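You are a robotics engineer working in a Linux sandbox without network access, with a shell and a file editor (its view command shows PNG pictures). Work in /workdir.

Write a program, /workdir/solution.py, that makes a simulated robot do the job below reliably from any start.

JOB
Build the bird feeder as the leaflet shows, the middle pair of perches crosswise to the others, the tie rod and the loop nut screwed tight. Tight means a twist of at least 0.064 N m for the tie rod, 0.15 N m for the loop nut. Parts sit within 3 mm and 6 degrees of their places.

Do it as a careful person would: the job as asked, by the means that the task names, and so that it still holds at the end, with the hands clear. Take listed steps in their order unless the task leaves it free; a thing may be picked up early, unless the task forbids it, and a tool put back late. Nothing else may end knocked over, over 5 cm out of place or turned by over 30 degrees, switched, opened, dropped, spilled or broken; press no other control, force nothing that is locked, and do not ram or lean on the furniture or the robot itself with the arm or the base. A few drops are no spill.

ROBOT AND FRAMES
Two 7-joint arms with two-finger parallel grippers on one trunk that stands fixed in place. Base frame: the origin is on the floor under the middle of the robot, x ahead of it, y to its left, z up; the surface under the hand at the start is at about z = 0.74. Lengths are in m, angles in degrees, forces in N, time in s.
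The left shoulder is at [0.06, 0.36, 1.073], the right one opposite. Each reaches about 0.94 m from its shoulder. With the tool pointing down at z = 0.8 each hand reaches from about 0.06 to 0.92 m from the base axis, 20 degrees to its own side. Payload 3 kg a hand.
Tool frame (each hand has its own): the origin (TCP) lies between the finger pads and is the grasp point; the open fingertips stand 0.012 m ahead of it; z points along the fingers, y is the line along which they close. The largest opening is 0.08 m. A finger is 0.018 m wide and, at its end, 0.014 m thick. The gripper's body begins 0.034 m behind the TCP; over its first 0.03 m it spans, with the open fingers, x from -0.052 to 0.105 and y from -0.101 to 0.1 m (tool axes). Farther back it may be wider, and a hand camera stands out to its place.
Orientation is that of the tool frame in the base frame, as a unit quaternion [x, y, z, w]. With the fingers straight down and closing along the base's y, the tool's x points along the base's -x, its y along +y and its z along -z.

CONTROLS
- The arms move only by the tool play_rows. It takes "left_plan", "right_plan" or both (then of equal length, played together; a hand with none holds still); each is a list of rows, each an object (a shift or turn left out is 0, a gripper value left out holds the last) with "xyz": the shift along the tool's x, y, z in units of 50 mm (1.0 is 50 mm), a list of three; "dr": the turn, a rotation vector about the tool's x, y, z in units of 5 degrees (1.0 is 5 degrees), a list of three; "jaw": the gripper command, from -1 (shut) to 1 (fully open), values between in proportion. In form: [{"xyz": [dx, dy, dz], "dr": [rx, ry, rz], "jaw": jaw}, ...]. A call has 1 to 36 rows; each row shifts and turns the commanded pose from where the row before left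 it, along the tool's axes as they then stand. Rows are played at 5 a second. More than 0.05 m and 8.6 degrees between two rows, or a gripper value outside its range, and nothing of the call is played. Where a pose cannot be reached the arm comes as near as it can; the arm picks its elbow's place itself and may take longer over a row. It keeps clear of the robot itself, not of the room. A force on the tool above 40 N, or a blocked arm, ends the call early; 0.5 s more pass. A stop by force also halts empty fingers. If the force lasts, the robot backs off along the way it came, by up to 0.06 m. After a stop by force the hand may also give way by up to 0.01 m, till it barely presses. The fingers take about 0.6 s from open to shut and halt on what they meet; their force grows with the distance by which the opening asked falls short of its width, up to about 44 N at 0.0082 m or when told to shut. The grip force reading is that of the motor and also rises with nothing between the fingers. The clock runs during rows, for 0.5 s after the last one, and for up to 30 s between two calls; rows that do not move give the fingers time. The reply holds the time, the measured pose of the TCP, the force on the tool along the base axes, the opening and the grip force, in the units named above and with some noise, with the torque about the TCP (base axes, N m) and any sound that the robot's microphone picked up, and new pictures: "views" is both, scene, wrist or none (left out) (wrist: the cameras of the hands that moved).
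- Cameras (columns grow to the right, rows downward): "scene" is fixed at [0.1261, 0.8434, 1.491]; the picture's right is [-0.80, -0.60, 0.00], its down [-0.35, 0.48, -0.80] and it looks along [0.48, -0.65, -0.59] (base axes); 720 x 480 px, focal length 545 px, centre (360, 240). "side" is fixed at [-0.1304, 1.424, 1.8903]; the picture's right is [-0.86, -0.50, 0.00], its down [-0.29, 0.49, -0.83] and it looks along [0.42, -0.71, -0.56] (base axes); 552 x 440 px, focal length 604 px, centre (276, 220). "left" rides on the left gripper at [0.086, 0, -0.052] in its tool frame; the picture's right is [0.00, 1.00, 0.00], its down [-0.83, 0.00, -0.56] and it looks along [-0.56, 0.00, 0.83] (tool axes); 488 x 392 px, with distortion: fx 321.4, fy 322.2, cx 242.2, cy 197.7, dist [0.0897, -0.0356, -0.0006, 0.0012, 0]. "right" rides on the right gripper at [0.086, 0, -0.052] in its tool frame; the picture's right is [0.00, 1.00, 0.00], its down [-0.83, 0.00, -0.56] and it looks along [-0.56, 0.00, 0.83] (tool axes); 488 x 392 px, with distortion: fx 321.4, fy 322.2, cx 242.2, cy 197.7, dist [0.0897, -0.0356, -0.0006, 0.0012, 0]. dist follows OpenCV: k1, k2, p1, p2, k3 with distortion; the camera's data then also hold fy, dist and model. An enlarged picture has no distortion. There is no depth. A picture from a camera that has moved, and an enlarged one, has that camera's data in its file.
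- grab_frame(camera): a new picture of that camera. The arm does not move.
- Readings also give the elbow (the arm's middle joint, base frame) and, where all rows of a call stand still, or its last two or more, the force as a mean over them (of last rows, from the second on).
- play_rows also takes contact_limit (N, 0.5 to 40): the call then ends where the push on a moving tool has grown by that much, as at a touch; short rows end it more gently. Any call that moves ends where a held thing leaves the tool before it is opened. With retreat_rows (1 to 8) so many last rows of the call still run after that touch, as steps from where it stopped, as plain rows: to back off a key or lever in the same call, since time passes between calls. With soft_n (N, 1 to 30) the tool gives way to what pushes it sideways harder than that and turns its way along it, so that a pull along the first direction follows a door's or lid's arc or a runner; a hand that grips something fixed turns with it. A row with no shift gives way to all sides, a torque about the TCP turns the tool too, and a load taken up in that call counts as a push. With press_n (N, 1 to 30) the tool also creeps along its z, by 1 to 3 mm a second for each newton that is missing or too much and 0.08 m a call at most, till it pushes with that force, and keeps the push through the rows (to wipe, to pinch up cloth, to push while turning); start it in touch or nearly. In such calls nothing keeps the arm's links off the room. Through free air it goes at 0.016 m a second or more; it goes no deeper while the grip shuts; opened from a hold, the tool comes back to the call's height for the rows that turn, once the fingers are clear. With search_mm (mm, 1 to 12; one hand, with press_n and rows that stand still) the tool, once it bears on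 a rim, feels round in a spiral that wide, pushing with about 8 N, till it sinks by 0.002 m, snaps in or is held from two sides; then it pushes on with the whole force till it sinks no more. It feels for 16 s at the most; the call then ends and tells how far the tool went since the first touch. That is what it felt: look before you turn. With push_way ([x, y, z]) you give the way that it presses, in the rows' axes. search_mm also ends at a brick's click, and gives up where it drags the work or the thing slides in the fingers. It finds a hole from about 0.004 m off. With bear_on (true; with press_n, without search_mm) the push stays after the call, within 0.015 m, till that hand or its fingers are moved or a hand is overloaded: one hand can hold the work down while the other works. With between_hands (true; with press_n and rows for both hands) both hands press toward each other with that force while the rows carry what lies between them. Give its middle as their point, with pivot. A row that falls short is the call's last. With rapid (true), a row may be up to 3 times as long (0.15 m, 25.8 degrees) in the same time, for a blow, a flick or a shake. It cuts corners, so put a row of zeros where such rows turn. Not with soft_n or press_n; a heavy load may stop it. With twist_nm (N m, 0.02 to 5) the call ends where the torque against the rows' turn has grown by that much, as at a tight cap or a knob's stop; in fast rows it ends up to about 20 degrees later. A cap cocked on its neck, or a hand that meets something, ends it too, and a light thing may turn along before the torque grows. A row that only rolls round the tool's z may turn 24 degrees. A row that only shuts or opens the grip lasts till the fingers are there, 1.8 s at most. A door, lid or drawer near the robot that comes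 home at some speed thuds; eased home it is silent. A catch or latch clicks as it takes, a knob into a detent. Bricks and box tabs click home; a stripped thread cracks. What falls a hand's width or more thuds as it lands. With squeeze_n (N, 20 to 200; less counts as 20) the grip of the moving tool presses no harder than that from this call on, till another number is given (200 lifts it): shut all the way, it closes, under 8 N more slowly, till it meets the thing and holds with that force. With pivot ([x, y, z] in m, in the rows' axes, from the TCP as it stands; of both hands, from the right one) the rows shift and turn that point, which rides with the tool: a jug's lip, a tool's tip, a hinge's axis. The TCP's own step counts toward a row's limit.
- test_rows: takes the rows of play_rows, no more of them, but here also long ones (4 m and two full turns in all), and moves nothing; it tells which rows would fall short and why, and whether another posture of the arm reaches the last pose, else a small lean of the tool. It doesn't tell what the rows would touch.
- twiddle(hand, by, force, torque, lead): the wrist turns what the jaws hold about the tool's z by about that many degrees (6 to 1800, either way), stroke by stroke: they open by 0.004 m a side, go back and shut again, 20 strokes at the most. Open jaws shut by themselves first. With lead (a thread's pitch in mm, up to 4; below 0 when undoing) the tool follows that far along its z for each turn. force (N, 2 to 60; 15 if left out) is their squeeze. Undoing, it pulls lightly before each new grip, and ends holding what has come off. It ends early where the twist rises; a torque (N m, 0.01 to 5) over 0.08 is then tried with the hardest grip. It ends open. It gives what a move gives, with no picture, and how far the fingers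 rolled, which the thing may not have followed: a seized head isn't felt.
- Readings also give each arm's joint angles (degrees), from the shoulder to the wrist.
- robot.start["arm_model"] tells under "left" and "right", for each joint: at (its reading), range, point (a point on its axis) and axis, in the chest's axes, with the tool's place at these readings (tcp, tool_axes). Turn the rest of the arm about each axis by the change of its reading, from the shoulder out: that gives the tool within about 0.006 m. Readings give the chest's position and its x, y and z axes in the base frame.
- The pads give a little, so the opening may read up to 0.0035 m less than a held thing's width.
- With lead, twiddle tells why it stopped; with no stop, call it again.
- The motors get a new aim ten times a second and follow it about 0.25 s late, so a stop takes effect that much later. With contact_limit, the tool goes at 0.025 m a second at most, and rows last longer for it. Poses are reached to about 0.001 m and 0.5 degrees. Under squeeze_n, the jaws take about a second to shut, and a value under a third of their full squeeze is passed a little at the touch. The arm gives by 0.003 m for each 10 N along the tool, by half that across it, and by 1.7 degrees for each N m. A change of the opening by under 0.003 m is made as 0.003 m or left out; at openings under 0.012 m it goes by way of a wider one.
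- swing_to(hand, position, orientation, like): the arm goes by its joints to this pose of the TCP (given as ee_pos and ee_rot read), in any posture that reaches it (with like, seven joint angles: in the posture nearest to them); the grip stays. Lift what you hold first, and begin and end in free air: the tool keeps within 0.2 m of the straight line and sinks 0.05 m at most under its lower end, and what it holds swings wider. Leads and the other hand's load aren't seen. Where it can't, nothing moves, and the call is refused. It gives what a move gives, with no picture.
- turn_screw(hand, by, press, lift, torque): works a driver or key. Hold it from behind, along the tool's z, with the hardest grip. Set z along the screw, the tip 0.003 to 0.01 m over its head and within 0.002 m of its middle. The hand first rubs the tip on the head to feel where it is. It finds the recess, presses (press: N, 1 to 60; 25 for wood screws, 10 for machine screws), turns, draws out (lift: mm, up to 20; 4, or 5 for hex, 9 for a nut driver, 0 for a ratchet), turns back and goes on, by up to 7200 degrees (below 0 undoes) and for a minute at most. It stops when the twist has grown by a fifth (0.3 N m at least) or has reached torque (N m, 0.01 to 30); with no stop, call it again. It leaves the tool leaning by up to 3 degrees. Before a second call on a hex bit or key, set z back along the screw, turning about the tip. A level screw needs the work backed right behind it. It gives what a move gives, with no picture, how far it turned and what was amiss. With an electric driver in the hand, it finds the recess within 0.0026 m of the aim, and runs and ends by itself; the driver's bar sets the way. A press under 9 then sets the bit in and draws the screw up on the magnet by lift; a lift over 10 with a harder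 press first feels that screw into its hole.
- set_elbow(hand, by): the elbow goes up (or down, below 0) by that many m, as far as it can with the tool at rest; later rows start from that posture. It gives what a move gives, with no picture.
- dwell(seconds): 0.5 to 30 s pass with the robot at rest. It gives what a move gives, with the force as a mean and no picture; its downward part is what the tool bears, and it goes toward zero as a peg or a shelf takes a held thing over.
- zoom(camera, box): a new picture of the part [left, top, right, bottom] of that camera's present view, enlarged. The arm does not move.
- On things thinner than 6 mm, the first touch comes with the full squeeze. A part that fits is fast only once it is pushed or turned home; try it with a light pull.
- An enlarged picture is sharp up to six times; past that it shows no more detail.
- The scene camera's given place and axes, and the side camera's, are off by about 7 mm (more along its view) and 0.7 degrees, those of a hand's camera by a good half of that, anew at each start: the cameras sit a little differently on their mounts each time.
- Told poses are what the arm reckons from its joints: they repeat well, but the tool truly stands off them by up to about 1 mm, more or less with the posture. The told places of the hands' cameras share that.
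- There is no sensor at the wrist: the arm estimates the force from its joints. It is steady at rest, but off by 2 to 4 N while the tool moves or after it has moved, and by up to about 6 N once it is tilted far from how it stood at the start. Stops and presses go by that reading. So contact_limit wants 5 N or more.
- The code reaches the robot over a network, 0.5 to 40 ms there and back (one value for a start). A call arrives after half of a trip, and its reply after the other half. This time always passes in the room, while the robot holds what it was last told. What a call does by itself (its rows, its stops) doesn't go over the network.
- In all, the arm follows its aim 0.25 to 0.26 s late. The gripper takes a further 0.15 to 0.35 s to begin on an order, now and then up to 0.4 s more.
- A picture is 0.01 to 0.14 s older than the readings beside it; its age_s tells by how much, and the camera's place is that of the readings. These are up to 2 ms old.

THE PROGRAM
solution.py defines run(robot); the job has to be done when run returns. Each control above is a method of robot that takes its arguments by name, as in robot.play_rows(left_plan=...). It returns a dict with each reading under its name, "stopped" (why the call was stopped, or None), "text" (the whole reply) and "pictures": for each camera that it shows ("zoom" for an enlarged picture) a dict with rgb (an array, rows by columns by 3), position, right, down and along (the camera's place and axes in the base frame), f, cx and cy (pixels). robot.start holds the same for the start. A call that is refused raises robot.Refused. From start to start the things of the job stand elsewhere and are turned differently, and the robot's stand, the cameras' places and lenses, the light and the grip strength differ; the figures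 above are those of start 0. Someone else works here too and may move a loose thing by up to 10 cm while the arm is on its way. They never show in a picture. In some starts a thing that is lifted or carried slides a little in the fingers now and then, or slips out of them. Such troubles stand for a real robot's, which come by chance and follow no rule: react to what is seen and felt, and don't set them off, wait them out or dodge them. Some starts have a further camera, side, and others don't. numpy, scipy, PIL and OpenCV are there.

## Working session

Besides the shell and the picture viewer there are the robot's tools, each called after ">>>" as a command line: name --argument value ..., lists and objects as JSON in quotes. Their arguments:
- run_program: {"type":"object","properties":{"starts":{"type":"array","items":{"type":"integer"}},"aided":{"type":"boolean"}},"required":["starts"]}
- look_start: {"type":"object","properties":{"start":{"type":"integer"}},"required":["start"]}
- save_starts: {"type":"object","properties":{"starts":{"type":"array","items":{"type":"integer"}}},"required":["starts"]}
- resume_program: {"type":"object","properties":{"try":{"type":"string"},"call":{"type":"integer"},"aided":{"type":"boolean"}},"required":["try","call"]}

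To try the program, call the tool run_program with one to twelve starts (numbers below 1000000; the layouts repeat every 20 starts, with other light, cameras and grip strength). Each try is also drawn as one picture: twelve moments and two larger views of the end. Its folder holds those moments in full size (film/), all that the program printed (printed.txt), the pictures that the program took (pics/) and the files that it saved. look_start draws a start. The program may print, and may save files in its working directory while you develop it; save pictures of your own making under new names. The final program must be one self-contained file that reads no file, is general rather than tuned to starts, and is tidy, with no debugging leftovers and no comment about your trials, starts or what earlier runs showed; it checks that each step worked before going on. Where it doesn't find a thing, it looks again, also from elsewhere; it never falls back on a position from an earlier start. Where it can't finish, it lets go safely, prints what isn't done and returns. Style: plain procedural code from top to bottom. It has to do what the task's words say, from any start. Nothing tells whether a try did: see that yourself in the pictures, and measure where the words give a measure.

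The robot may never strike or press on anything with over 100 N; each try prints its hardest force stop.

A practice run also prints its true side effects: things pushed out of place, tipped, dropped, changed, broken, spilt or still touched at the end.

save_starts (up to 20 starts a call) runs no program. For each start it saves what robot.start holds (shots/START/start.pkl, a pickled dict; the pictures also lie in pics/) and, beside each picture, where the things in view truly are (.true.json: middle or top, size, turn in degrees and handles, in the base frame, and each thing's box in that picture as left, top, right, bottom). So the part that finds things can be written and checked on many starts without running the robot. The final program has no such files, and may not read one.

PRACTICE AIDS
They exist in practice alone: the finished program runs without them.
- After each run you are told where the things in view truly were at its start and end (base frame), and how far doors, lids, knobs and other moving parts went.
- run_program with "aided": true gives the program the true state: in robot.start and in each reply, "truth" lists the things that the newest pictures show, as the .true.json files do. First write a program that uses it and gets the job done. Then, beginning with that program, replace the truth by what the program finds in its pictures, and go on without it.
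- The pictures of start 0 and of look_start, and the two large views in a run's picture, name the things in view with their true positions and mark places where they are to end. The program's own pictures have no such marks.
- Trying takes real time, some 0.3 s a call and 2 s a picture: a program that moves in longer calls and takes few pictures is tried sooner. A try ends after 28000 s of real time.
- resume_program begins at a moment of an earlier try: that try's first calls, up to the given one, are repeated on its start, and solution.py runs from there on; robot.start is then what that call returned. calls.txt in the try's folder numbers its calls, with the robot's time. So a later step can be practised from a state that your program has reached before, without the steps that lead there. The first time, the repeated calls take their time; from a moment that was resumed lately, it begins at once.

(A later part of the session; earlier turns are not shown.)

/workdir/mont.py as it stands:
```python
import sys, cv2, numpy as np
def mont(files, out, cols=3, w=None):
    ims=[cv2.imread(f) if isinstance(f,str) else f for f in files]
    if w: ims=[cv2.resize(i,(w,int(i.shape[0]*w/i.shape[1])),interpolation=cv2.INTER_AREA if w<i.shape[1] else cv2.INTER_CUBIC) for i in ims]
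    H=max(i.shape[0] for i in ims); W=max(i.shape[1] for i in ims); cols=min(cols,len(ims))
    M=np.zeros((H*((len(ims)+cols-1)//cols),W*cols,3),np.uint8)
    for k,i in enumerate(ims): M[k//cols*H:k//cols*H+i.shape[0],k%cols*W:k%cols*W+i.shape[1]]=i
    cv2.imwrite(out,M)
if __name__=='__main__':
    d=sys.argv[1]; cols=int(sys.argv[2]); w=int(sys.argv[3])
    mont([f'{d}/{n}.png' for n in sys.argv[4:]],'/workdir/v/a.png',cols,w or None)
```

```bash
cd /workdir && cat src/45_moves.py src/30_parts.py tail.py
```

```text
# ---------------------------------------------------------------- moving the robot

class Hitch(Exception):
    """A step didn't work; the step is tried again from a new look."""


class NoRoute(Hitch):
    """An arm can't be swung to a posture."""


def other(hand):
    return HANDS[hand == "left"]


def tool_pose(hand):
    return pose(STATE["now"][hand + "_ee_pos"], Rotation.from_quat(STATE["now"][hand + "_ee_rot"]).as_matrix())


def posture(hand):
    return np.radians(STATE["now"][hand + "_joint angles"])


def gap(hand):
    return STATE["now"][hand + "_finger_gap"]


def held_by(hand):
    return next((thing for thing in STATE["things"] if thing.get("hand") == hand), None)


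def note(reply):
    """Keeps a reply's readings, and the places of the things in the hands."""
    STATE["now"] = reply
    for thing in filter(None, map(held_by, HANDS)):
        thing["pose"] = tool_pose(thing["hand"]) @ thing["hold"]
    return reply


def play(robot, hand, rows, **options):
    try:
        return note(robot.play_rows(**{hand + "_plan": rows}, **options))
    except robot.Refused as refusal:
        raise Hitch(f"a move was refused: {refusal}")


def check_grip(robot, hand):
    """Raises a hitch if a held part has slid or slipped out; near the tie rod the fingers may have shut on that."""
    thing, tip = held_by(hand), tool_pose(hand)[:3, 3]
    gone = "left the tool" in (STATE["now"]["stopped"] or "") or gap(hand) < 0.002
    if not thing or not gone and gap(hand) > thing["width"] - 0.004:
        return
    thing["width"] = gap(hand)
    rod = cloud_of(part for part in things_of("rod") if part.get("built"))
    if not gone and np.linalg.norm(rod - tip, axis=1).min() > 0.025:
        raise Hitch(f"the {thing['kind']} has slid in the fingers")
    release(robot, hand)
    forget(thing)
    STATE["astray"] = True
    raise Hitch(f"the {thing['kind']} has slipped out of the fingers")


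def release(robot, hand):
    thing = held_by(hand)
    thing["hand"] = None
    set_opening(robot, hand, thing["grip"]["opening"])


def set_opening(robot, hand, opening):
    if abs(gap(hand) - opening) > 0.002:
        play(robot, hand, [{"jaw": float(opening / 0.04 - 1)}])


def shut(robot, hand, squeeze):
    play(robot, hand, [{"jaw": -1.0}], squeeze_n=squeeze)


def glide(robot, hand, target, pace=0.02, **options):
    """Moves the tool straight to a pose, by pace (m) a row; tells whether it got there."""
    start = tool_pose(hand)
    distance, angle = difference(start, target)
    count = int(max(distance / pace, angle / min(7.0, 500 * pace))) + 1
    poses = [between(start, target, k / count) for k in range(count + 1)]
    steps = [inverse(a) @ b for a, b in zip(poses, poses[1:])]
    rows = [{"xyz": (step[:3, 3] / 0.05).tolist(), "dr": (np.degrees(rotation_vector(step[:3, :3])) / 5).tolist()}
            for step in steps]
    for first in range(0, count, 36):
        reply = play(robot, hand, rows[first:first + 36], **options)
        check_grip(robot, hand)
        if reply["stopped"]:
            return False
    distance, angle = difference(tool_pose(hand), target)
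    return distance < 0.004 and angle < 2.5


def feel_to(robot, hand, target, pace=0.004, limit=9.0):
    """Glides slowly, and stops at a touch; the force is only an estimate, so the touch has to repeat."""
    last = None
    for _ in range(5):
        if glide(robot, hand, target, pace, contact_limit=limit):
            return True
        if last is not None and difference(last, tool_pose(hand))[0] < 0.0012:
            break
        last = tool_pose(hand)
    return False


def settle(robot, hand, target, within=0.00025):
    """Takes up what is left of the way to a pose."""
    for _ in range(3):
        distance, angle = difference(tool_pose(hand), target)
        if distance < within and angle < 1000 * within:
            break
        glide(robot, hand, target, 0.004)


def swing(robot, hand, joints):
    """Swings an arm to a posture; tells whether the robot has taken that way."""
    target = chain(hand, joints[None])[0][0]
    try:
        reply = note(robot.swing_to(hand=hand, position=target[:3, 3].tolist(), like=np.degrees(joints).tolist(),
                                    orientation=Rotation.from_matrix(target[:3, :3]).as_quat().tolist()))
    except robot.Refused:
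        STATE["refused"].append((hand, posture(hand), joints))
        return False
    check_grip(robot, hand)
    if difference(tool_pose(hand), target)[0] > 0.01:
        raise Hitch(f"a swing fell short: {reply['stopped']}")
    return True


def swing_there(robot, hand, goal):
    """Takes an arm to a posture by a clear route, and by another one where the robot refuses a swing."""
    thing, idle = held_by(hand), other(hand)
    boxes = hand_boxes(gap(hand)) + ([part_box(thing["kind"], thing["hold"])] if thing else [])
    tree = surroundings(extra=np.concatenate([arm_cloud(idle, posture(idle), gap(idle)),
                                              cloud_of(filter(None, [held_by(idle)]))]))
    STATE["refused"] = []
    for _ in range(5):
        route = find_route(hand, posture(hand), goal, boxes, tree)
        if route is None:
            break
        if all(swing(robot, hand, stop) for stop in route):
            return
    raise NoRoute(f"the {hand} arm finds no clear way")


def park(robot, hand):
    if np.abs(posture(hand) - STATE["home", hand]).max() > 0.1:
        swing_there(robot, hand, STATE["home", hand])


def travel(robot, hand, goal):
    """Takes an arm to a posture, with the other arm parked."""
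    park(robot, other(hand))
    swing_there(robot, hand, goal)


def travel_to_first(robot, ways):
    """Takes an arm to the posture of the first of a few ways that it can get to; gives that way."""
    for way in ways[:4]:
        try:
            travel(robot, way["hand"], way["posture"])
            return way
        except NoRoute as hitch:
            print("Trying another posture:", hitch)
    raise Hitch("no arm can be brought there")


def detour(hand, goal):
    """A cost for the way from the present posture."""
    return 0.15 * np.abs(goal - posture(hand)).max()


# ---------------------------------------------------------------- the parts (sizes in mm, z up as they are built in)

TABLE = 0.74
ROD_TOP = 0.300     # heights over the table in the finished feeder
ROD_FOOT = 0.012


def socket(outer, inner, bottom, top, chamfer):
    return [(inner, bottom), (outer, bottom), (outer, top), (inner + chamfer, top), (inner, top - chamfer),
            (inner, bottom)]


LEANING = turn("y", 28)
WIRE = [(12.5 + 2.8 * np.cos(a), 2.8 * np.sin(a)) for a in np.linspace(0, 2 * np.pi, 13)]
SHAPES = {kind: make_shape(lofts) for kind, lofts in {
    "dish": [loft(48, [(0, 0), (71, 0), (80.1, 16.3), (77, 16.3), (68, 5.2), (30, 5.2)]),
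             loft(4, [(29, 5.2), (29, 15), (25.2, 15), (25.2, 19.3), (24.5, 20), (5, 20), (4, 19), (4, 10), (0, 10)])],
    "rod": [loft(24, [(0, 0), (4, 0), (4, 8), (5.96, 8), (5.96, 271.9), (3.94, 271.9), (3.94, 287.5), (0, 287.5)])],
    "cone": [loft(32, [(6.7, 0), (20.2, 0), (20.2, 2), (10.05, 18), (10.05, 28), (6.7, 28), (6.7, 0)])],
    "block": [loft(4, [(26.5, 0), (29, 0), (29, 38), (26.5, 38), (25.4, 37.1), (25.4, 33), (22, 33), (22, 5),
                       (25.4, 5), (25.4, 0.9), (26.5, 0)])]
             + [loft(4, socket(9, 4.4, 0, 12, 1), shift(side * 38 * MM)) for side in (1, -1)],
    "perch": [loft(4, [(0, -11), (4, -11), (4, 0)]), rounded_box(6.95, 9.95, 0.9),
              loft(20, [(3.96, 7), (3.96, 46), (4.3, 46.2), (4.75, 46.7), (4.93, 47.3), (4.93, 50.3), (4.8, 50.95),
                        (4.43, 51.5), (3.88, 51.87), (3.23, 52), (0, 52)], shift(z=4.95 * MM) @ turn("y", 90))],
    "tube": [loft(4, [(22, 0), (24.2, 0), (25, 0.8), (25, 49.2), (24.2, 50), (22, 50), (22, 0)])],
    "roof": [loft(4, [(0, 5), (55, 5), (55, 7), (11.5, 26.6), (0, 26.6)]), loft(4, socket(29, 25.6, 0, 5, 0.01)),
             loft(24, [(11.9, 26.6), (11.9, 40), (6.6, 40), (6.6, 26.6)])],
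    "nut": [loft(24, [(0, 12), (4, 12), (4, 1), (5.1, 0), (10.4, 0), (10.9, 0.5), (10.9, 16), (8.6, 18.3), (0, 18.3)]),
            loft(24, WIRE, shift(z=30.5 * MM) @ turn("x", 90))],
    "rack": [box((-22, 248), (-20, 40), (0, 22)), loft(4, [(15, 22), (15, 60), (7, 60), (7, 30)])]
            + [loft(4, [(6, 22.1), (5, 22.1), (5, 12)], shift((48 + 36 * k) * MM)) for k in range(6)],
    "site": [loft(48, [(90, 0), (90, 110), (41, 110), (41, 210), (6, 210), (6, 300), (0, 300)])],
    "leaflet": [apply(LEANING, box((0, 2), (-210, 210), (5, 302)))],
}.items()}
NUMBERS = {"dish": 1, "rod": 1, "cone": 1, "block": 3, "perch": 6, "tube": 3, "roof": 1, "nut": 1}
COLOURS = {"dish": "green", "block": "green", "cone": "gold", "perch": "gold", "nut": "gold", "roof": "orange",
           "tube": "pale", "rod": "pale"}
THREADS = {"rod": 8 * MM, "nut": 6 * MM}     # how far each is screwed
PITCH = 1.25 * MM


def quarters(count):
    return [turn("z", 360 * k / count) for k in range(count)]


# The turns that leave a part as it was.
SYMMETRIES = {"dish": quarters(4), "rod": quarters(12), "cone": quarters(24), "block": quarters(2),
              "perch": quarters(1), "roof": quarters(4), "nut": quarters(2),
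              "tube": quarters(4) + [shift(z=0.05) @ turn("x", 180) @ q for q in quarters(4)]}


def rests(kind, *turns):
    return [shift(z=TABLE - apply(way, SHAPES[kind]["corners"])[:, 2].min()) @ way for way in turns]


# The ways in which a part can lie on the table; the first is the right way up.
RESTS = {"dish": rests("dish", np.eye(4)),
         "rod": rests("rod", turn("y", 90)),
         "cone": rests("cone", np.eye(4), turn("y", 180), turn("y", 112)),
         "block": rests("block", np.eye(4), turn("x", 180), turn("x", 90)),
         "perch": rests("perch", turn("y", 13), turn("x", 180), turn("y", 2) @ turn("x", 90),
                        turn("y", 2) @ turn("x", -90), turn("y", -75), turn("y", -90)),
         "tube": rests("tube", np.eye(4), turn("x", 90)),
         "roof": rests("roof", np.eye(4), turn("x", 143)),
         "nut": rests("nut", np.eye(4), turn("x", 105))}
# A perch's bar may also lie on an edge, of the rack or the dish, and the tie rod may lie across other things.
ASKEW = {"perch": [shift(z=TABLE + 22 * MM) @ turn("y", 2), *rests("perch", turn("y", -15)),
                   *rests("perch", *(turn("y", a) @ turn("x", b) for a in (-23, 26) for b in (75, -75, 180)))],
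         "rod": [shift(z=25 * MM) @ RESTS["rod"][0], *rests("rod", turn("y", 84), turn("y", 96))]}


def grip(place, width, spare=14):
    """The tool's pose in a part's frame, the part's width between the pads, and the opening that clears it."""
    return {"pose": place, "width": width * MM, "opening": min(width + spare, 79) * MM}


def pinch(point, frame, width, backs, tilts=range(-180, 180, 15)):
    """Grips from all round one line of closing (the frame's y), with the pads drawn back from it by backs."""
    return [grip(shift(*np.multiply(point, MM)) @ frame @ tool(yaw, tilt) @ shift(z=-back * MM), width)
            for yaw in (0, 180) for tilt in tilts for back in backs]


# Grips with which a part can be built in: the tie rod then passes beside the hand.
FITTING = {
    "rod": [grip(shift(z=260 * MM) @ tool(0), 12, 24)],
    "cone": [grip(shift(7 * MM, 0, 33.5 * MM) @ tool(0, -65), 20, 16)],
    "block": [grip(turn("z", yaw) @ shift(-26 * MM, 0, 28 * MM) @ tool(0, 37), 58) for yaw in (0, 90)],
    "perch": [grip(shift(6.5 * MM, 0, 15 * MM) @ tool(180, 21), 13, 9)],
    "tube": [grip(shift(-22 * MM, 0, 37 * MM) @ tool(0, 40), 50)],
    "roof": [grip(shift(z=39.5 * MM) @ tool(yaw), 24, 14) for yaw in (0, 45)],
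    "nut": [grip(shift(z=32 * MM) @ tool(0), 5.6, 34)],
}
# Grips that only serve to move a part or to hand it over.
CARRYING = {
    "rod": [g for z in (144, 120, 168) for g in pinch((0, 0, z), np.eye(4), 12, (6, 8.5), (-90, 90))],
    "cone": pinch((0, 0, 23), np.eye(4), 20, (3, 8)) + pinch((0, 0, 2), np.eye(4), 40, (2, 7)),
    "block": [g for x in (-15, 0, 15) for g in pinch((x, 0, 19), np.eye(4), 58, (10,), range(0, 360, 30))]
             + pinch((0, 0, 25), turn("z", 90), 58, (4,), range(-60, 61, 30)),
    "perch": pinch((0, 0, 5), np.eye(4), 13, (8,)) + pinch((34, 0, 5), np.eye(4), 7.6, (8.5,))
             + pinch((34, 0, 5), turn("x", 90), 7.6, (8.5,))
             + pinch((22.5, 0, 5), turn("z", 90), 59, (8,), range(0, 360, 30))
             + pinch((21.5, 0, 5), turn("y", -13) @ turn("z", 90), 59, (6,), range(-45, 46, 15)),
    "tube": [g for x in (0, 14) for g in pinch((x, 0, 25), np.eye(4), 50, (20,), range(-90, 91, 15))]
            + pinch((23.5, 0, 25), turn("y", 90) @ turn("z", 90), 50, (0,), (-20, 0, 20)),
    "roof": pinch((0, 0, 33), np.eye(4), 24, (2, 7)) + pinch((0, 0, 2.5), np.eye(4), 58, (10,)),
    "nut": [g for yaw in (0, 90) for g in pinch((0, 0, 8), turn("z", yaw), 22, (3, 6))],
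}
# Further grips for a part that has fallen close to something else.
PICKING = {
    "block": [g for side in (1, -1) for g in pinch((0, 25.5 * side, 19), np.eye(4), 7, (13,))],
    "perch": [g for yaw in (0, 90) for g in pinch((0, 0, -7), turn("z", yaw), 8, (6,))]
             + [g for x in (20, 34, 46) for roll in range(0, 180, 30)
                for g in pinch((x, 0, 5), turn("x", roll), 8, (8.5,))]
             + [grip(shift(22.5 * MM, 0, 5 * MM) @ tool(yaw, tilt) @ shift((head + tip) / 2 * MM, 0, -7 * MM)
                     @ turn("z", (tip - head) * yaw / 90), 59)
                for yaw in (90, -90) for tilt in range(0, 360, 15) for head in (-9, 0, 9) for tip in (-6, 0, 6)],
    "nut": [g for yaw in (30, 60, 120, 150) for g in pinch((0, 0, 8), turn("z", yaw), 22, (6,))],
}




# ================================================================ development aids (not in the final program)
import pickle as _pickle, time as _time, traceback as _tb, zlib as _zlib, base64 as _b64
np.set_printoptions(precision=4, suppress=True, linewidth=200)
_D = {"n": 0, "calls": 0, "t0": _time.time(), "c0": _time.process_time(), "truth": [], "view": None, "fits": []}
_NAMES = {'feeder dish': 'dish', 'tie rod': 'rod', 'perch': 'perch', 'seed tube': 'tube', 'port block': 'block', 'seed cone': 'cone', 'feeder roof': 'roof', 'loop nut': 'nut'}
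def log(*a):
    with open("log.txt", "a") as f: _print(f"[{STATE['now']['time_s']:.0f}s c{_D['calls']} v{_D['n']}]", *a, file=f)
_print = print
def print(*a): log("PRINT", *a)
class _Robot:
    def __init__(self, r): self.r = r; self.start = r.start; self.Refused = r.Refused
    def __getattr__(self, name):
        def call(**kw):
            _D["calls"] += 1
            reply = getattr(self.r, name)(**kw)
            if reply.get("truth"): _D["truth"] = reply["truth"]["things"] if isinstance(reply["truth"], dict) else reply["truth"]
            text = [l for l in reply["text"].split("\n") if l and not l.startswith(("left_", "right_", "chest", "time_s"))]
            if name != "zoom" and (reply.get("stopped") or any(w in reply["text"] for w in ("reach", "short", "thud", "crack", "click", "sound", "heard", "strokes"))): log("  !", name, (reply.get("stopped") or "")[:90], " ".join(t for t in text if "joints allow" not in t and t != reply.get("stopped"))[:160])
            return reply
        return call
def _small(v): return {k: (cv2.imencode(".jpg", x, [cv2.IMWRITE_JPEG_QUALITY, 97])[1] if k == "rgb" else x) for k, x in v.items() if k not in ("slopes", "masks")}
def _state(): return {k: ([{a: b for a, b in t.items() if a != "views"} for t in v] if k == "things" else {a: b for a, b in v.items() if a != "pictures"} if k == "now" else v) for k, v in STATE.items() if k != "misleading"}
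_photo = photograph
def photograph(robot, hand, points=None):
    v = _photo(robot, hand, points); _D["n"] += 1; v["id"] = _D["n"]
    _pickle.dump({"view": _small(v), "state": _state(), "truth": _D["truth"]}, open(f"v{_D['n']:03d}.pkl", "wb")); return v
def err(thing):
    m = middle_of(thing["kind"], thing["pose"]); c = [t for t in _D["truth"] if _NAMES.get(t["name"]) == thing["kind"]]
    if not c: return "no truth"
    t = min(c, key=lambda t: np.linalg.norm(m - t["centre"]))
    return f"err {np.round((m - t['centre']) * 1000, 1)} lean {lean_of(thing['pose']):.1f}/{t['tilt']} yaw {heading(thing['pose']):.1f}/{t['yaw']}"
def show_things():
    for t in STATE["things"]: log("   ", t["kind"], middle_of(t["kind"], t["pose"]).round(3), f"lean {lean_of(t['pose']):.0f} yaw {heading(t['pose']):.0f} s {t.get('score', 0):.2f}")
def checkpoint(name):
    _pickle.dump((_state(), _D["calls"], _D["n"]), open(f"cp_{name}.pkl", "wb")); log("checkpoint", name, f"cpu {_time.process_time() - _D['c0']:.0f} real {_time.time() - _D['t0']:.0f}")
def restore(robot, text):
    s, _D["calls"], _D["n"] = _pickle.loads(_zlib.decompress(_b64.b64decode(text))); STATE.clear(); STATE.update({"misleading": [], "shunned": [], "troubles": [], "refused": [], "clearings": 0, "astray": False, **s}); note(robot.start)
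_measure = measure
def measure(views, things, frame, spread, search):
    m, share = _measure(views, things, frame, spread, search); c = m @ frame
    if _tb.extract_stack()[-2].name == "fit_feeder" or _tb.extract_stack()[-3].name == "fit_feeder": return m, share
    log("    fit", "+".join(t["kind"] for t in things[:2]), [v.get("id") for v in views], f"{share:.2f}", ((c[:3, 3] - frame[:3, 3]) @ frame[:3, :3] * 1000).round(1), np.degrees(rotation_vector(frame[:3, :3].T @ c[:3, :3])).round(1)); return m, share
def _wrap(name, after):
    f = globals()[name]
    def g(*a, **k):
        r = f(*a, **k); after(r, *a); return r
    globals()[name] = g
_wrap("sharpen", lambda r, robot, h, t: log("  sharpen", h, t["kind"], err(t)))
_wrap("grasp", lambda r, robot, h, t, g: t["kind"] in THREADS and t["pose"][2, 3] and False or log("  grasp", h, t["kind"], gap(h)))
_wrap("measure_hold", lambda r, v, t: log("  hold", err(t)))
_wrap("sight_seat", lambda r, robot, t, st, *a: log("  support", err(last_built(st["support"]))))
_wrap("sight_rod_top", lambda r, robot, t: log("  rod top", r, "axis", last_built("dish")["pose"][:2, 3]))
_wrap("descend", lambda r, robot, t, p, hs: log("  descend", r, ((t["pose"][:3, 3] - p[:3, 3]) * 1000).round(1), STATE["now"][t["hand"] + "_ft_force"]))
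_wrap("is_seated", lambda r, v, t, st: log("  seated", r, err(t)))
_wrap("look_closely", lambda r, robot, t: log("  looked", t["kind"], [(x["kind"], round(x["score"], 2), err(x)) for x in STATE["things"] if x.get("views")]))
_wrap("turn_feeder", lambda r, robot, *d: log("  turned", d, err(last_built("dish"))))
_wrap("put_down", lambda r, robot, h, *p: log("  put down", h))
_carry = carry_out
def carry_out(robot, step):
    n = len(built_things()) - 1
    checkpoint(f"s{n}"); log("STEP", n, step["kind"]); _carry(robot, step)
_recover = recover
def recover(robot, step):
    _D["rec"] = _D.get("rec", 0) + 1; checkpoint(f"h{_D['rec']}"); return _recover(robot, step)
def steps(robot, first, last, hitch=False):
    try:
        if hitch: recover(robot, LEAFLET[first])
        for n in range(first, last): carry_out(robot, LEAFLET[n])
        checkpoint(f"s{last}")
    except Exception: print(_tb.format_exc()); checkpoint("fail")
_run = run
def run(robot):
    try: _run(_Robot(robot)); checkpoint("end")
    except Exception: print(_tb.format_exc()); checkpoint("fail")
_wrap("has_caught", lambda r, robot, t, st: log("  caught", r))
_wrap("turns_along", lambda r, robot, h, lean: log("  turns along", r))
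_wrap("stroke", lambda r, robot, h, d, p, *a: log("  stroke", round(d), round(r), tool_pose(h)[:3, 3], STATE["now"][h + "_ft_force"], STATE["now"][h + "_wrist_torque"][2]))
_wrap("sight_feeder", lambda r, robot, h, *d: log("  feeder", err(last_built("dish"))))
_wrap("locate_feeder", lambda r, robot: log("  located", err(last_built("dish"))))
_wrap("part_at_place", lambda r, v, st: log("  at place", r and (round(r["score"], 2), err(r))))
_wrap("hand_over", lambda r, robot, g, gs: log("  handed over from", g))
_wrap("post_watcher", lambda r, robot, t, p: log("  watcher", r, r and tool_pose(r)[:3, 3], f"perch way {heading(p):.0f}"))
```

```bash
cd /workdir && grep -vE "^\S+ \S+ \S+ +fit" runs/033_start52/log.txt | awk '{t=$1; gsub(/[\[s]/,"",t); if (t+0>760) print}' | cut -c1-220 | head -70
```

```text
[763s c440 v91]   sharpen right perch err [ 0.2 -0.  -0.5] lean 89.4/90 yaw -44.6/-44.0
[770s c446 v91]   grasp right perch 0.0068
[773s c448 v92]   hold err [-0.4  0.8 -1.1] lean 89.2/90 yaw -44.9/-45.0
[782s c453 v94]   hold err [ 1.6  1.5 -1.4] lean 26.2/27 yaw -173.4/-175.0
[787s c456 v94]   grasp left perch 0.0585
[794s c459 v94]   handed over from right
[794s c460 v95]   hold err [ 0.1 -0.8  0.2] lean 27.7/27 yaw -175.0/-175.0
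[803s c466 v95]   put down left
[810s c470 v96]   looked perch [('perch', 0.68, 'err [ 0.4 -0.2 -0.2] lean 13.0/13 yaw 179.4/-180.0')]
[816s c473 v97]   sharpen right perch err [ 0.3 -0.5  0.6] lean 13.9/13 yaw 180.0/-180.0
[823s c479 v97]   grasp right perch 0.0133
[826s c481 v98]   hold err [ 0.7 -1.2 -0.1] lean 14.8/13 yaw 179.2/179.0
[835s c487 v98]   put down right
[837s c490 v99]   looked perch [('perch', 0.86, 'err [ 0.5 -0.7 -0.5] lean 13.1/13 yaw -178.2/-179.0')]
[842s c493 v100]   sharpen right perch err [ 0.6 -0.6 -0.4] lean 14.1/13 yaw -179.4/-179.0
[852s c499 v100]   grasp right perch 0.0133
[855s c501 v101]   hold err [ 0.4 -0.8 -0.2] lean 14.8/13 yaw 179.4/180.0
[864s c507 v101]   put down right
[867s c510 v102]   looked perch [('perch', 0.85, 'err [ 0.5  0.  -0.5] lean 13.1/13 yaw -178.5/-179.0')]
[872s c513 v103]   sharpen right perch err [ 0.2 -0.2 -0.1] lean 14.3/13 yaw -179.1/-179.0
[878s c517 v103]   grasp right perch 0.0133
[880s c519 v104]   hold err [ 0.  -0.7 -0.4] lean 15.1/13 yaw 180.0/-180.0
[889s c525 v104]   put down right
[892s c528 v105]   looked perch [('perch', 0.91, 'err [ 0.1 -1.  -0.6] lean 13.1/13 yaw -179.5/-180.0')]
[897s c531 v106]   sharpen right perch err [ 0.  -0.8 -0.7] lean 14.0/13 yaw -179.9/-180.0
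[903s c536 v106]   grasp right perch 0.0133
[906s c538 v107]   hold err [ 0.8 -1.  -0.4] lean 15.5/13 yaw 178.9/179.0
[915s c544 v107]   put down right
[915s c544 v107] PRINT get no perch can be had in a grip that fits
[918s c547 v108]   looked perch [('perch', 0.88, 'err [ 0.4 -0.  -0.6] lean 13.1/13 yaw -179.0/-179.0')]
[923s c550 v109]   sharpen right perch err [ 0.1 -0.  -0.8] lean 14.0/13 yaw -179.5/-179.0
[930s c556 v109]   grasp right perch 0.0133
[933s c558 v110]   hold err [ 0.2 -0.6 -0.1] lean 14.6/13 yaw -179.3/-179.0
[942s c564 v110]   put down right
[944s c567 v111]   looked perch [('perch', 0.9, 'err [ 0.3 -0.9 -0.4] lean 13.1/13 yaw 180.0/180.0')]
[950s c570 v112]   sharpen right perch err [ 0.3 -0.9 -0.7] lean 14.1/13 yaw 179.6/180.0
[957s c576 v112]   grasp right perch 0.0133
[960s c578 v113]   hold err [ 0.8 -1.1 -0.5] lean 14.8/13 yaw 179.6/180.0
[969s c584 v113]   put down right
[972s c587 v114]   looked perch [('perch', 0.89, 'err [ 0.9 -0.9 -0.6] lean 13.1/13 yaw -178.3/-179.0')]
[977s c590 v115]   sharpen right perch err [ 0.5 -0.8 -0.1] lean 14.3/13 yaw -179.3/-179.0
[983s c595 v115]   grasp right perch 0.0133
[986s c597 v116]   hold err [ 0.8 -0.9 -0.4] lean 15.3/13 yaw 180.0/-180.0
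[995s c603 v116]   put down right
[998s c606 v117]   looked perch [('perch', 0.91, 'err [ 0.5 -0.3  0.4] lean 13.0/13 yaw -179.6/-180.0')]
[1002s c609 v118]   sharpen right perch err [ 0.4 -0.2 -0.1] lean 14.2/13 yaw -179.9/-180.0
[1008s c612 v118]   grasp right perch 0.0133
[1010s c614 v119]   hold err [ 0.5 -1.4 -0.9] lean 15.7/13 yaw 179.2/180.0
[1020s c620 v119]   put down right
[1022s c623 v120]   looked perch [('perch', 0.94, 'err [ 0.5 -0.8  0. ] lean 13.0/13 yaw 179.8/180.0')]
[1027s c626 v121]   sharpen right perch err [ 0.5 -0.5 -0.2] lean 14.1/13 yaw 179.6/180.0
[1036s c630 v121]   grasp right perch 0.0133
[1038s c632 v122]   hold err [ 0.7 -0.2 -0.1] lean 15.5/13 yaw 179.0/179.0
[1047s c638 v122]   put down right
[1050s c641 v123]   looked perch [('perch', 0.91, 'err [ 0.5 -1.1 -0.8] lean 13.1/13 yaw -179.5/-180.0')]
[1054s c644 v124]   sharpen right perch err [-0.  -0.8 -0.2] lean 14.2/13 yaw -179.7/-180.0
[1060s c648 v124]   grasp right perch 0.0133
[1063s c650 v125]   hold err [ 0.3 -0.5 -0.7] lean 15.7/13 yaw 179.9/-180.0
[1072s c656 v125]   put down right
[1072s c656 v125] PRINT get no perch can be had in a grip that fits
[1075s c659 v126]   looked perch [('perch', 0.9, 'err [ 1.1 -0.7  0.2] lean 13.0/13 yaw 179.9/180.0')]
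[1080s c662 v127]   sharpen right perch err [ 0.5 -0.5 -0.3] lean 14.4/13 yaw 179.4/180.0
[1086s c666 v127]   grasp right perch 0.0133
[1088s c668 v128]   hold err [ 0.4 -0.2 -0.5] lean 14.8/13 yaw 179.8/-180.0
[1098s c674 v128]   put down right
[1100s c677 v129]   looked perch [('perch', 0.92, 'err [ 0.7 -0.3 -0.1] lean 13.0/13 yaw 179.8/180.0')]
[1105s c680 v130]   sharpen right perch err [ 0.7 -0.3 -0.2] lean 13.8/13 yaw -180.0/180.0
[1114s c684 v130]   grasp right perch 0.0133
[1117s c686 v131]   hold err [ 0.7 -0.9  0. ] lean 15.3/13 yaw 179.5/180.0
[1126s c692 v131]   put down right
```

```bash
cd /workdir && grep -n -B14 -A6 "c349" runs/033_start32/log.txt | cut -c1-260 | head -50; cat dev.py; cat vw.py | head -40
```

```text
128-[568s c327 v73]   grasp left perch 0.0131
129-[574s c330 v73]   handed over from right
130-[574s c331 v74]     fit perch [74] 0.94 [-1.6  0.1  0.6] [-0.2 -0.4  0.3]
131-[574s c331 v74]   hold err [-0.4  0.2 -0.2] lean 22.2/23 yaw -89.4/-89.0
132-[584s c337 v74]   put down left
133-[591s c341 v75]   looked perch [('perch', 0.69, 'err [-0.6 -1.3 -4.3] lean 13.0/180 yaw -71.4/-71.0')]
134-[596s c344 v76]     fit perch [75, 76] 0.63 [ 0.8 -1.4 -5.2] [-1.6 -0.5  0.7]
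135-[596s c344 v76]     fit perch [75, 76] 0.69 [ 0.2  0.6 -9. ] [-4.2 -1.   0.6]
136-[596s c344 v76]     fit perch [75, 76] 0.86 [ 0.3  0.3 -0.3] [0.1 0.1 1.2]
137-[596s c344 v76]     fit perch [76] 0.91 [-0. -0. -0.] [ 0.  0. -0.]
138-[596s c344 v76]   sharpen right perch err [-0.4 -0.6  0.1] lean 179.9/180 yaw -70.8/-71.0
139-[601s c347 v77]     fit perch [75, 76, 77] 0.71 [-0.   0.5 -0.5] [ 0.4 -0.2 -0.1]
140-[601s c347 v77]     fit perch [77] 0.66 [-0. -0. -0.] [ 0. -0. -0.]
141-[601s c347 v77]   sharpen right perch err [-0.4 -0.1 -0.4] lean 179.5/180 yaw -71.0/-71.0
142:[603s c349 v77]   ! play_rows stopped in row 10 (right hand): the force on the tool passed its limit at 40 N (the readin stops so far: 1, the hardest at 40 N
143-[608s c351 v77]   grasp right perch 0.0131
144-[610s c353 v78]     fit perch [78] 0.87 [ 0.2  0.5 -0.7] [ 0.1  0.9 -0.7]
145-[610s c353 v78]   hold err [-0.2  0.5  0.7] lean 179.7/180 yaw -70.3/-71.0
146-[619s c358 v80]     fit perch [79] 0.71 [ 0.1 -0.1 -0.4] [ 0.4  0.1 -0.6]
147-[619s c358 v80]   hold err [0.5 0.7 0.1] lean 104.8/105 yaw -94.6/-95.0
148-[619s c358 v80]     fit perch [80] 0.87 [-0.5  0.2  0.5] [-0.9  0.6  0.9]
import pickle, glob, sys, os, time, json
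for f in sorted(glob.glob('/workdir/src/*.py')): exec(compile(open(f).read(),f,'exec'))
from mont import mont
np.set_printoptions(precision=4,suppress=True,linewidth=160)
def loadraw(p): return pickle.load(open(p+'.pkl','rb'))
def rawview(p):
    c=loadraw(p); A=np.array([c['right'],c['down'],c['along']]).T; U,_,V=np.linalg.svd(A)
    return dict(rgb=c['rgb'],f=c['f'],centre=np.array([c['cx'],c['cy']])-0.5,pose=pose(c['position'],U@V),raw=c)
def draw(view,items,scale=2,screens=NOTHING):
    im=cv2.resize(view['rgb'][:,:,::-1].copy(),None,fx=scale,fy=scale,interpolation=cv2.INTER_CUBIC)
    for shape,place in items:
        pts,_=edge_samples(view,shape,place,screens,count=400)
        for u in project(view,apply(place,pts))[0]: cv2.circle(im,tuple(np.round(((u+0.5)*scale-0.5)*16).astype(int).tolist()),14,(255,0,255),-1,cv2.LINE_AA,4)
    return im
def sview(p):
    c=loadraw(p); v=rawview(p); r=c['read']
    if 'dist' in c:
        K=np.array([[c['f'],0,c['cx']-.5],[0,c['fy'],c['cy']-.5],[0,0,1]]); K2=K.copy(); K2[0,0]=K2[1,1]=v['f']=c['f']*1.05
        v['rgb']=cv2.undistort(c['rgb'],K,np.array(c['dist'],float),None,K2)
    T={h:pose(r[h+'_ee_pos'],Rotation.from_quat(r[h+'_ee_rot']).as_matrix()) for h in HANDS}
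    h=min(HANDS,key=lambda h:np.linalg.norm((T[h]@CAMERA)[:3,3]-v['pose'][:3,3])); v['hand']=h; v['wide']=v['f']<450; v['tool']=T[h]
    v['screens']=apply(T[h],box_triangles(hand_boxes(r[h+'_finger_gap'])[:4])); return v
def truth(n):
    T={}
    for f in glob.glob(f'shots/{n}/pics/*.true.json'):
        for t in json.load(open(f))['things']: T[t['name'],tuple(t['centre'])]=t
    return list(T.values())
NAMES={'feeder dish':'dish','tie rod':'rod','perch':'perch','seed tube':'tube','port block':'block','seed cone':'cone','feeder roof':'roof','loop nut':'nut'}
def true_thing(t):
    k=NAMES[t['name']]; R=turn('z',t['yaw'])@(turn('x',180) if t['tilt']>150 else turn('y',t['tilt']) if k=='perch' else np.eye(4))
    return dict(kind=k,pose=shift(*t['centre'])@R@shift(*-SHAPES[k]['middle']),score=1.0)
def true_world(n):
    STATE.clear(); STATE.update(shunned=[],troubles=[],refused=[],misleading=[]); STATE['floor']=TABLE+.0015; st=pickle.load(open(f'shots/{n}/start.pkl','rb')); set_up_arms(st)
    STATE['things']=[true_thing(t) for t in truth(n)]; rod=things_of('rod')[0]; rod['standing']=True
    yaw=[heading(p['pose']) for p in things_of('perch') if lean_of(p['pose'])<3]; yaw=np.degrees(np.angle(np.sum(np.exp(1j*np.radians(yaw)))))-90
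    STATE['things'].append(dict(kind='rack',fixed=True,pose=shift(*rod['pose'][:2,3],TABLE)@turn('z',yaw)))
    x=max(max(t['pose'][0,3] for t in STATE['things'] if t['pose'][1,3]>0.05)+0.06,rod['pose'][0,3]+0.08)
    STATE['things'].append(dict(kind='leaflet',fixed=True,pose=shift(x,0.3,TABLE))); STATE['wall']=x+0.25
    return st
def load(run,n):
    d=pickle.load(open(f'runs/{run}/v{n:03d}.pkl','rb')); v=d['view']; v['rgb']=cv2.imdecode(v['rgb'],1)
    STATE.clear(); STATE.update({"misleading":[],"shunned":[],"troubles":[],"refused":[],**d["state"]}); v['truth']=d['truth']; v['size']=np.array(v['rgb'].shape[1::-1]); return v
def cp(run,name):
    s,_,_=pickle.load(open(f'runs/{run}/cp_{name}.pkl','rb')); STATE.clear(); STATE.update({"misleading":[],"shunned":[],**s})
# vw.py run:n[:raw] ... -> v/a.png with model overlays
from dev import *
ims=[]
for a in sys.argv[1:]:
    p=a.split(':'); v=load(p[0],int(p[1]))
    th=[t for t in STATE['things'] if t['kind'] not in('leaflet',)]
    s=690/v['rgb'].shape[1]
    im=cv2.resize(v['rgb'][:,:,::-1].copy(),None,fx=s,fy=s,interpolation=cv2.INTER_CUBIC)
    if len(p)<3:
        for t in th:
            try: pts,_=edge_samples(v,SHAPES[t['kind']],t['pose'],triangles_of(o for o in th if o is not t),count=200)
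            except Exception: continue
            for u in project(v,apply(t['pose'],pts))[0]: cv2.circle(im,tuple(np.round(((u+0.5)*s-0.5)*16).astype(int).tolist()),14,(255,0,255),-1,cv2.LINE_AA,4)
    cv2.putText(im,a,(5,18),0,0.55,(255,255,255),2); ims.append(im)
if len(ims)%2 and len(ims)>1: ims.append(ims[0]*0)
cv2.imwrite('v/a.png',np.vstack([np.hstack(ims[i:i+2]) for i in range(0,len(ims),2)]))
```

```bash
cd /workdir && cat src/42_arms.py src/40_hand.py
```

```text
# ---------------------------------------------------------------- the arms' kinematics and their room to move

FAR = 0.025         # clearances are counted up to this
RANDOM = np.random.default_rng(0)
BALL = unit(RANDOM.normal(size=(70, 3)))


def set_up_arms(start):
    chest = pose(start["chest position"], Rotation.from_matrix(np.array(start["chest axes"]).T).as_matrix())
    for hand in HANDS:
        model = start["arm_model"][hand]
        limits = np.radians(model["range"]) + np.radians([5, -5])
        limits[5, 0] = max(limits[5, 0], 0.0)
        STATE["arm", hand] = {
            "at": np.radians(model["at"]), "limits": limits, "points": apply(chest, model["point"]),
            "axes": unit(np.array(model["axis"]) @ chest[:3, :3].T),
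            "tool": chest @ pose(model["tcp"], Rotation.from_matrix(np.array(model["tool_axes"]).T).as_matrix())}


def chain(hand, postures):
    """For each posture the tool's pose, and each joint's axis and a point on it."""
    arm = STATE["arm", hand]
    frames = np.tile(np.eye(4), (len(postures), 1, 1))
    axes, points = np.zeros((2, len(postures), 7, 3))
    for k, (axis, point) in enumerate(zip(arm["axes"], arm["points"])):
        axes[:, k], points[:, k] = frames[:, :3, :3] @ axis, frames[:, :3, :3] @ point + frames[:, :3, 3]
        angle, cross = (postures[:, k] - arm["at"][k])[:, None, None], np.cross(np.eye(3), axis)
        step = np.tile(np.eye(4), (len(postures), 1, 1))
        step[:, :3, :3] += np.sin(angle) * cross + (1 - np.cos(angle)) * (cross @ cross)
        step[:, :3, 3] = point - step[:, :3, :3] @ point
        frames = frames @ step
    return frames @ arm["tool"], axes, points


def strain(hand, postures):
    """How near each joint is to the ends of its range, from -1 to 1."""
    limits = STATE["arm", hand]["limits"]
    return (postures - limits.mean(1)) / (np.ptp(limits, axis=1) / 2)


def awkwardness(hand, postures):
    relative = strain(hand, postures)
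    return np.sum(relative ** 6, -1) + 0.6 * relative[..., 2] ** 2 + 0.6 * relative[..., 0] ** 2


def solve(hand, targets, seeds, easing=0):
    """Postures near the seeds that reach the targets, eased away from the joints' ends, and which of them do."""
    postures, limits = np.array(seeds), STATE["arm", hand]["limits"]
    for count in range(easing + 14):
        tools, axes, points = chain(hand, postures)
        error = np.hstack([targets[:, :3, 3] - tools[:, :3, 3],
                           0.3 * rotation_vector(targets[:, :3, :3] @ tools[:, :3, :3].transpose(0, 2, 1))])
        reached = np.abs(error).max(1) < 2e-4
        if count >= easing and reached.all():
            break
        motion = np.concatenate([np.cross(axes, tools[:, None, :3, 3] - points), 0.3 * axes], 2)
        relative = strain(hand, postures)
        pull = -(0.5 * relative ** 5 + [0.1, 0, 0.1, 0, 0.03, 0, 0] * relative) * (count < easing)
        free = motion * np.where(np.abs(relative) > 0.999, 0.1, 1.0)[..., None]
        wanted = error - np.einsum("nji,nj->ni", motion, pull)
        damped = motion.transpose(0, 2, 1) @ free + 1e-4 * np.eye(6)
        step = pull + (free @ np.linalg.solve(damped, wanted[..., None]))[..., 0]
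        step *= np.minimum(1, 0.5 / np.maximum(np.abs(step).max(1, keepdims=True), 1e-9))
        postures = np.clip(postures + step, *limits.T)
    return postures, reached


def arm_balls(hand, postures):
    """The middles and radii of balls that hold the arm's links."""
    tools, axes, points = chain(hand, postures)
    wrist, across, flange = points[:, 4], axes[:, 5], -tools[:, :3, 2]
    forearm = axes[:, 4] * np.sign(np.sum(axes[:, 4] * (points[:, 3] - wrist), 1, keepdims=True))
    middles = [(points[:, 1] + points[:, 2]) / 2, points[:, 2], points[:, 3], points[:, 6] + 0.06 * flange,
               points[:, 6] + 0.12 * flange, wrist + 0.06 * across, wrist - 0.06 * across,
               wrist + 0.11 * forearm + 0.05 * across, wrist + 0.11 * forearm - 0.05 * across,
               *(wrist + length * forearm for length in (0, 0.2, 0.28, 0.36))]
    return np.stack(middles, 1), np.array([0.08, 0.08, 0.08, 0.05, 0.05] + [0.06] * 5 + [0.07] * 3)


def cloud_of(things):
    return np.concatenate([np.zeros((1, 3))] + [apply(t["pose"], SHAPES[t["kind"]]["cloud"]) for t in things])


def arm_cloud(hand, posture, opening):
    middles, radii = arm_balls(hand, posture[None])
    return np.concatenate([(middles[0, :, None] + radii[:, None, None] * BALL).reshape(-1, 3),
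                           apply(chain(hand, posture[None])[0][0], box_points(hand_boxes(opening)))])


def surroundings(*without, extra=None):
    """A search tree of the points on all the things but these and the held ones."""
    things = [t for t in STATE["things"] if not t.get("hand") and not any(t is other for other in without)]
    cloud = cloud_of(things + STATE["shunned"])
    return cKDTree(cloud if extra is None else np.concatenate([cloud, extra]))


def hand_room(tools, boxes, tree, floor=None):
    """For each pose of the tool, how far its boxes stay from the table, the wall and the tree's points."""
    room = np.full(len(tools), FAR)
    for place, half in boxes:
        frames = tools @ place
        extent = np.abs(frames[:, :3, :3]) @ half
        room = np.minimum.reduce([room, frames[:, 2, 3] - extent[:, 2] - (floor or STATE["floor"]),
                                  STATE["wall"] - frames[:, 0, 3] - extent[:, 0]])
    for place, half in boxes:
        frames, reach = tools @ place, np.linalg.norm(half) + FAR
        near = (room > 0) & np.isfinite(tree.query(frames[:, :3, 3], distance_upper_bound=reach)[0])
        for k in np.flatnonzero(near):
            points = tree.data[tree.query_ball_point(frames[k, :3, 3], reach + 1e-6, return_sorted=False)]
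            outside = np.maximum(np.abs((points - frames[k, :3, 3]) @ frames[k, :3, :3]) - half, 0)
            room[k] = min(room[k], np.sqrt(np.einsum("ij,ij->i", outside, outside).min()))
    return room


def arm_room(hand, postures, tree):
    """For each posture, how far the arm's links stay from the table, the wall, the trunk and the tree's points."""
    middles, radii = arm_balls(hand, postures)
    trunk = np.linalg.norm(np.maximum(np.abs(middles[..., :2]) - (0.11, 0.17), 0), axis=-1)
    nearest = tree.query(middles, distance_upper_bound=radii.max() + FAR)[0]
    table, wall = middles[..., 2] - min(STATE["floor"], 0.95), STATE["wall"] - middles[..., 0]
    room = np.minimum.reduce([nearest, trunk, table, wall]) - radii
    return np.minimum(room.min(1), FAR)


def reach_paths(hand, paths, tree):
    """For each path of tool poses the arm's best first posture for going along it, and a cost (inf: no way)."""
    paths = np.array(paths)
    arm = STATE["arm", hand]
    seeds = np.radians([(0, 0, 0, 110, 0, 80, -45), (0, 0, 0, 110, 0, 80, 70), (0, 0, 0, 110, 0, 80, -160),
                        (0, 10, 50, 110, -70, 80, -45), (0, 10, -50, 110, 70, 80, -45),
                        (0, 10, 40, 110, 90, 70, -120), (0, 10, -40, 110, -90, 70, 30)])
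    targets = np.repeat(paths, len(seeds), axis=0)
    postures = np.tile(seeds, (len(paths), 1))
    wrist = targets[:, -1, :3, 3] - 0.2 * targets[:, -1, :3, 2] - arm["points"][0]
    postures[:, 0] = arm["axes"][0, 2] * np.arctan2(wrist[:, 1], wrist[:, 0]) - 0.7 * postures[:, 2]
    costs = np.where(np.linalg.norm(wrist, axis=1) < 0.82, 0.0, np.inf)
    for k in reversed(range(paths.shape[1])):
        live = np.flatnonzero(np.isfinite(costs))
        if len(live):
            postures[live], reached = solve(hand, targets[live, k], postures[live], 26 * (k == paths.shape[1] - 1))
            room = arm_room(hand, postures[live], tree)
            cost = awkwardness(hand, postures[live]) + (1 - room / FAR)
            costs[live] = np.maximum(costs[live], np.where(reached & (room > 0.007), cost, np.inf))
    best = np.arange(len(paths)) * len(seeds) + costs.reshape(len(paths), -1).argmin(1)
    return postures[best], costs[best]


def workable(hand, paths, boxes, tree, margin=0.003, most=60):
    """The paths along which the hand keeps a margin and the arm can go, as (cost, number, first posture)."""
    if not paths:
        return []
    paths = np.array(paths)
    room = np.full(len(paths), FAR)
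    for k in reversed(range(paths.shape[1])):
        live = room >= margin
        room[live] = np.minimum(room[live], hand_room(paths[live, k], boxes, tree))
    numbers = np.flatnonzero(room >= margin)
    if len(numbers) > most:
        numbers = numbers[np.linspace(0, len(numbers) - 1, most).astype(int)]
    if not len(numbers):
        return []
    postures, costs = reach_paths(hand, paths[numbers], tree)
    costs += 0.004 / (room[numbers] + 0.001)
    return [(costs[k], numbers[k], postures[k]) for k in np.argsort(costs) if np.isfinite(costs[k])]


def swing_is_clear(hand, first, last, boxes, tree):
    """Whether the straight way by the joints keeps clear, or at least as clear as its ends are."""
    if any(name == hand and np.abs(np.r_[first - a, last - b]).max() < 0.5
           for name, *ends in STATE["refused"] for a, b in (ends, ends[::-1])):
        return False
    shares = np.linspace(0, 1, 6 + int(np.abs(last - first).max() / 0.035))
    postures = first + shares[:, None] * (last - first)
    tools = chain(hand, postures)[0]
    line = tools[0, :3, 3] + shares[:, None] * (tools[-1, :3, 3] - tools[0, :3, 3])
    if (np.linalg.norm(tools[:, :3, 3] - line, axis=1).max() > 0.17
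            or tools[:, 2, 3].min() < tools[[0, -1], 2, 3].min() - 0.04):
        return False
    gone = np.cumsum(np.r_[0, np.linalg.norm(np.diff(tools[:, :3, 3], axis=0), axis=1)])

    def is_enough(room, wanted):
        least = np.minimum(room[0] + 0.15 * gone, room[-1] + 0.15 * (gone[-1] - gone)) - 0.001
        return bool(np.all(room >= np.minimum(least, wanted)))

    return is_enough(arm_room(hand, postures, tree), 0.01) and is_enough(hand_room(tools, boxes, tree), 0.02)


def waypoints(hand, first, last, count):
    """Postures to go by: with the tool drawn up, back or in from the ends of a way, or so many picked at random."""
    ends = np.array([first, last, (first + last) / 2])
    tools = chain(hand, ends)[0]
    inward = unit((STATE["arm", hand]["points"][0] - tools[:, :3, 3]) * (1, 1, 0))
    picks = [(k, rise * UP + pull * inward[k] - back * tools[k, :3, 2]) for k in range(3) for rise, pull, back in
             ((0.08, 0, 0), (0.2, 0, 0), (0.33, 0, 0), (0.1, 0.12, 0), (0.28, 0.12, 0), (0, 0, 0.08), (0, 0, 0.18))]
    if count:
        picks = [(k % 3, RANDOM.uniform((-0.2, -0.2, 0), (0.2, 0.2, 0.4)) * RANDOM.uniform(0.3, 1))
                 for k in range(count)]
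    postures, reached = solve(hand, np.array([shift(*offset) @ tools[k] for k, offset in picks]),
                              [ends[k] for k, _ in picks], 5)
    nudged = ends[np.arange(count) % 2] + RANDOM.normal(0, 0.25, (count, 7))
    return np.vstack([postures[reached], np.clip(nudged, *STATE["arm", hand]["limits"].T)]
                     + [STATE["home", hand]] * (count == 10))


def find_route(hand, first, last, boxes, tree):
    """The postures of a clear route of few swings from one posture to another, or None."""
    if swing_is_clear(hand, first, last, boxes, tree):
        return [last]
    nodes, verdicts = [first, last], {(0, 1): False}
    for count in (0, 10, 20, 30, 40, 60, 60):
        postures = waypoints(hand, first, last, count)
        nodes += list(postures[(arm_room(hand, postures, tree) > 0.01)
                               & (hand_room(chain(hand, postures)[0], boxes, tree) > 0.015)])
        lengths = np.abs(np.array(nodes)[:, None] - np.array(nodes)).max(2) ** 1.2 + 0.8
        for pair in verdicts:
            lengths[pair] = lengths[pair[::-1]] = lengths[pair] * verdicts[pair]
        for _ in range(40 + 3 * len(nodes)):
            before = dijkstra(lengths, indices=1, return_predecessors=True)[1]
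            if before[0] < 0:
                break
            route = [0]
            while route[-1] != 1:
                route.append(before[route[-1]])
            for pair in map(tuple, np.sort(np.column_stack([route[:-1], route[1:]]))):
                if pair not in verdicts:
                    verdicts[pair] = swing_is_clear(hand, nodes[pair[0]], nodes[pair[1]], boxes, tree)
                if not verdicts[pair]:
                    lengths[pair] = lengths[pair[::-1]] = 0
                    break
            else:
                return [nodes[k] for k in route[1:]]
    return None


# ---------------------------------------------------------------- the hand's own shape (tool frame)

CAMERA = shift(0.086, 0, -0.052) @ turn("y", -34) @ turn("z", 90)


def block_of(x, y, z, frame=np.eye(4)):
    """A box as the pose of its middle and its half sizes."""
    limits = np.array([x, y, z]) * MM
    return frame @ shift(*limits.mean(1)), np.ptp(limits, axis=1) / 2


def hand_boxes(opening):
    """The boxes that hold the hand; the first six are the fingers."""
    half = opening / 2 / MM
    fingers = [block_of((-width, width), (side * half, side * (half + thickness)), z) for side in (1, -1)
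               for width, thickness, z in ((7.5, 14, (-8, 9.5)), (8, 20, (-17, -8)), (10, 26, (-34, -17)))]
    return fingers + [block_of((-21, 21), (-101, 101), (-100, -34)),
                      block_of((-52, -20), (-20, 20), (-80, -45)),
                      block_of((20, 80), (-8, 8), (-100, -62)),
                      block_of((-44, 44), (-44, 44), (-150, -100)),
                      block_of((0, 85), (-85, 85), (-152, -112)),
                      block_of((-13, 13), (-12.5, 12.5), (-27, -4), CAMERA)]


def box_triangles(boxes):
    return np.concatenate([apply(place, UNIT_BOX * half) for place, half in boxes])


def box_points(boxes):
    """Points on the faces of some boxes."""
    points = []
    for place, half in boxes:
        grid = np.stack(np.meshgrid(*(np.linspace(-1, 1, 2 + int(size / 0.004)) for size in half)), -1).reshape(-1, 3)
        points.append(apply(place, grid[np.abs(grid).max(1) == 1] * half))
    return np.concatenate(points)


def part_box(kind, place):
    corners = SHAPES[kind]["corners"]
    return place @ shift(*SHAPES[kind]["middle"]), np.ptp(corners, axis=0) / 2


UNIT_BOX = make_shape([box((-1, 1), (-1, 1), (-1, 1))])["triangles"] / MM
```

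```bash
cd /workdir && cat d_rack.py; ls runs/033_start52 | grep -v "^v" ; sed -n 345,352p runs/033_start32/calls.txt | cut -c1-400
```

```text
_find = find
def find(robot, kind):
    for offset in ((0, 0), (-0.08, 0.1), None):
        new = [t for t in things_of(kind) if not t.get("built") and not t.get("fixed")]
        if new: return new
        if offset: search(robot, offset)
    raise Hitch("not found")
def _run(robot):
    global fitting_options
    begin(robot); survey(robot); carry_out(robot, LEAFLET[0])
    rng = np.random.default_rng(int(abs(last_built("dish")["pose"][0, 3]) * 1e6))
    fitting_options = lambda step, hand: [{"grip": g, "cost": 0, "angle": 0} for g in FITTING["perch"]]
    picks = 0
    for n in range(6):
        STATE["troubles"] = []
        for attempt in range(8):
            try:
                for hand in HANDS: back_out(robot, hand)
                for t in STATE["things"]: t["views"] = []
                for hand in filter(held_by, HANDS): put_down(robot, hand)
                if STATE["astray"]:
                    search(robot); STATE["astray"] = False; checkpoint(f"d{picks}")
                hand = fetch(robot, PERCH); thing = held_by(hand)
                if over_rack(thing["pose"][:3, 3], 0.0) and picks < 9:
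                    picks += 1
                    if picks % 2:
                        glide(robot, hand, shift(z=-rng.uniform(0, 0.04)) @ tool_pose(hand) @ turn("y", rng.uniform(-15, 15)) @ turn("x", rng.uniform(-6, 6)), 0.008)
                        release(robot, hand); forget(thing); STATE["astray"] = True; STATE["way out", hand] = [shift(z=0.05) @ tool_pose(hand)]
                        raise Hitch("TEST DROP")
                if not look_at_hold(robot, thing): raise Hitch("bad hold")
                put_down(robot, hand, free_places(thing, np.array([0.4, -0.3 if hand == "right" else 0.3, TABLE]), RESTS["perch"][0])[:16]); thing["fixed"] = True; log("RESULT got", n); break
            except Hitch as h: print("get", h)
        else:
            log("RESULT FAILED", n); checkpoint("fail"); break
    let_go(robot)
_wrap("make_way", lambda r, robot, t: log("  made way", r, err(t)))
_wrap("nudge", lambda r, robot, t: log("  nudged", r, err(t)))
_wrap("look_again", lambda r, robot, t: log("  again", err(t)))
calls.txt
cp_d1.pkl
cp_d3.pkl
cp_end.pkl
cp_fail.pkl
cp_s0.pkl
film
film.png
log.txt
pics
printed.txt
solution.py
345 601.2 s swing_to
346 601.2 s zoom
347 602.9 s play_rows
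348 605.7 s play_rows
349 606.4 s play_rows
350 607.6 s play_rows
351 610.1 s play_rows
352 610.1 s zoom
```

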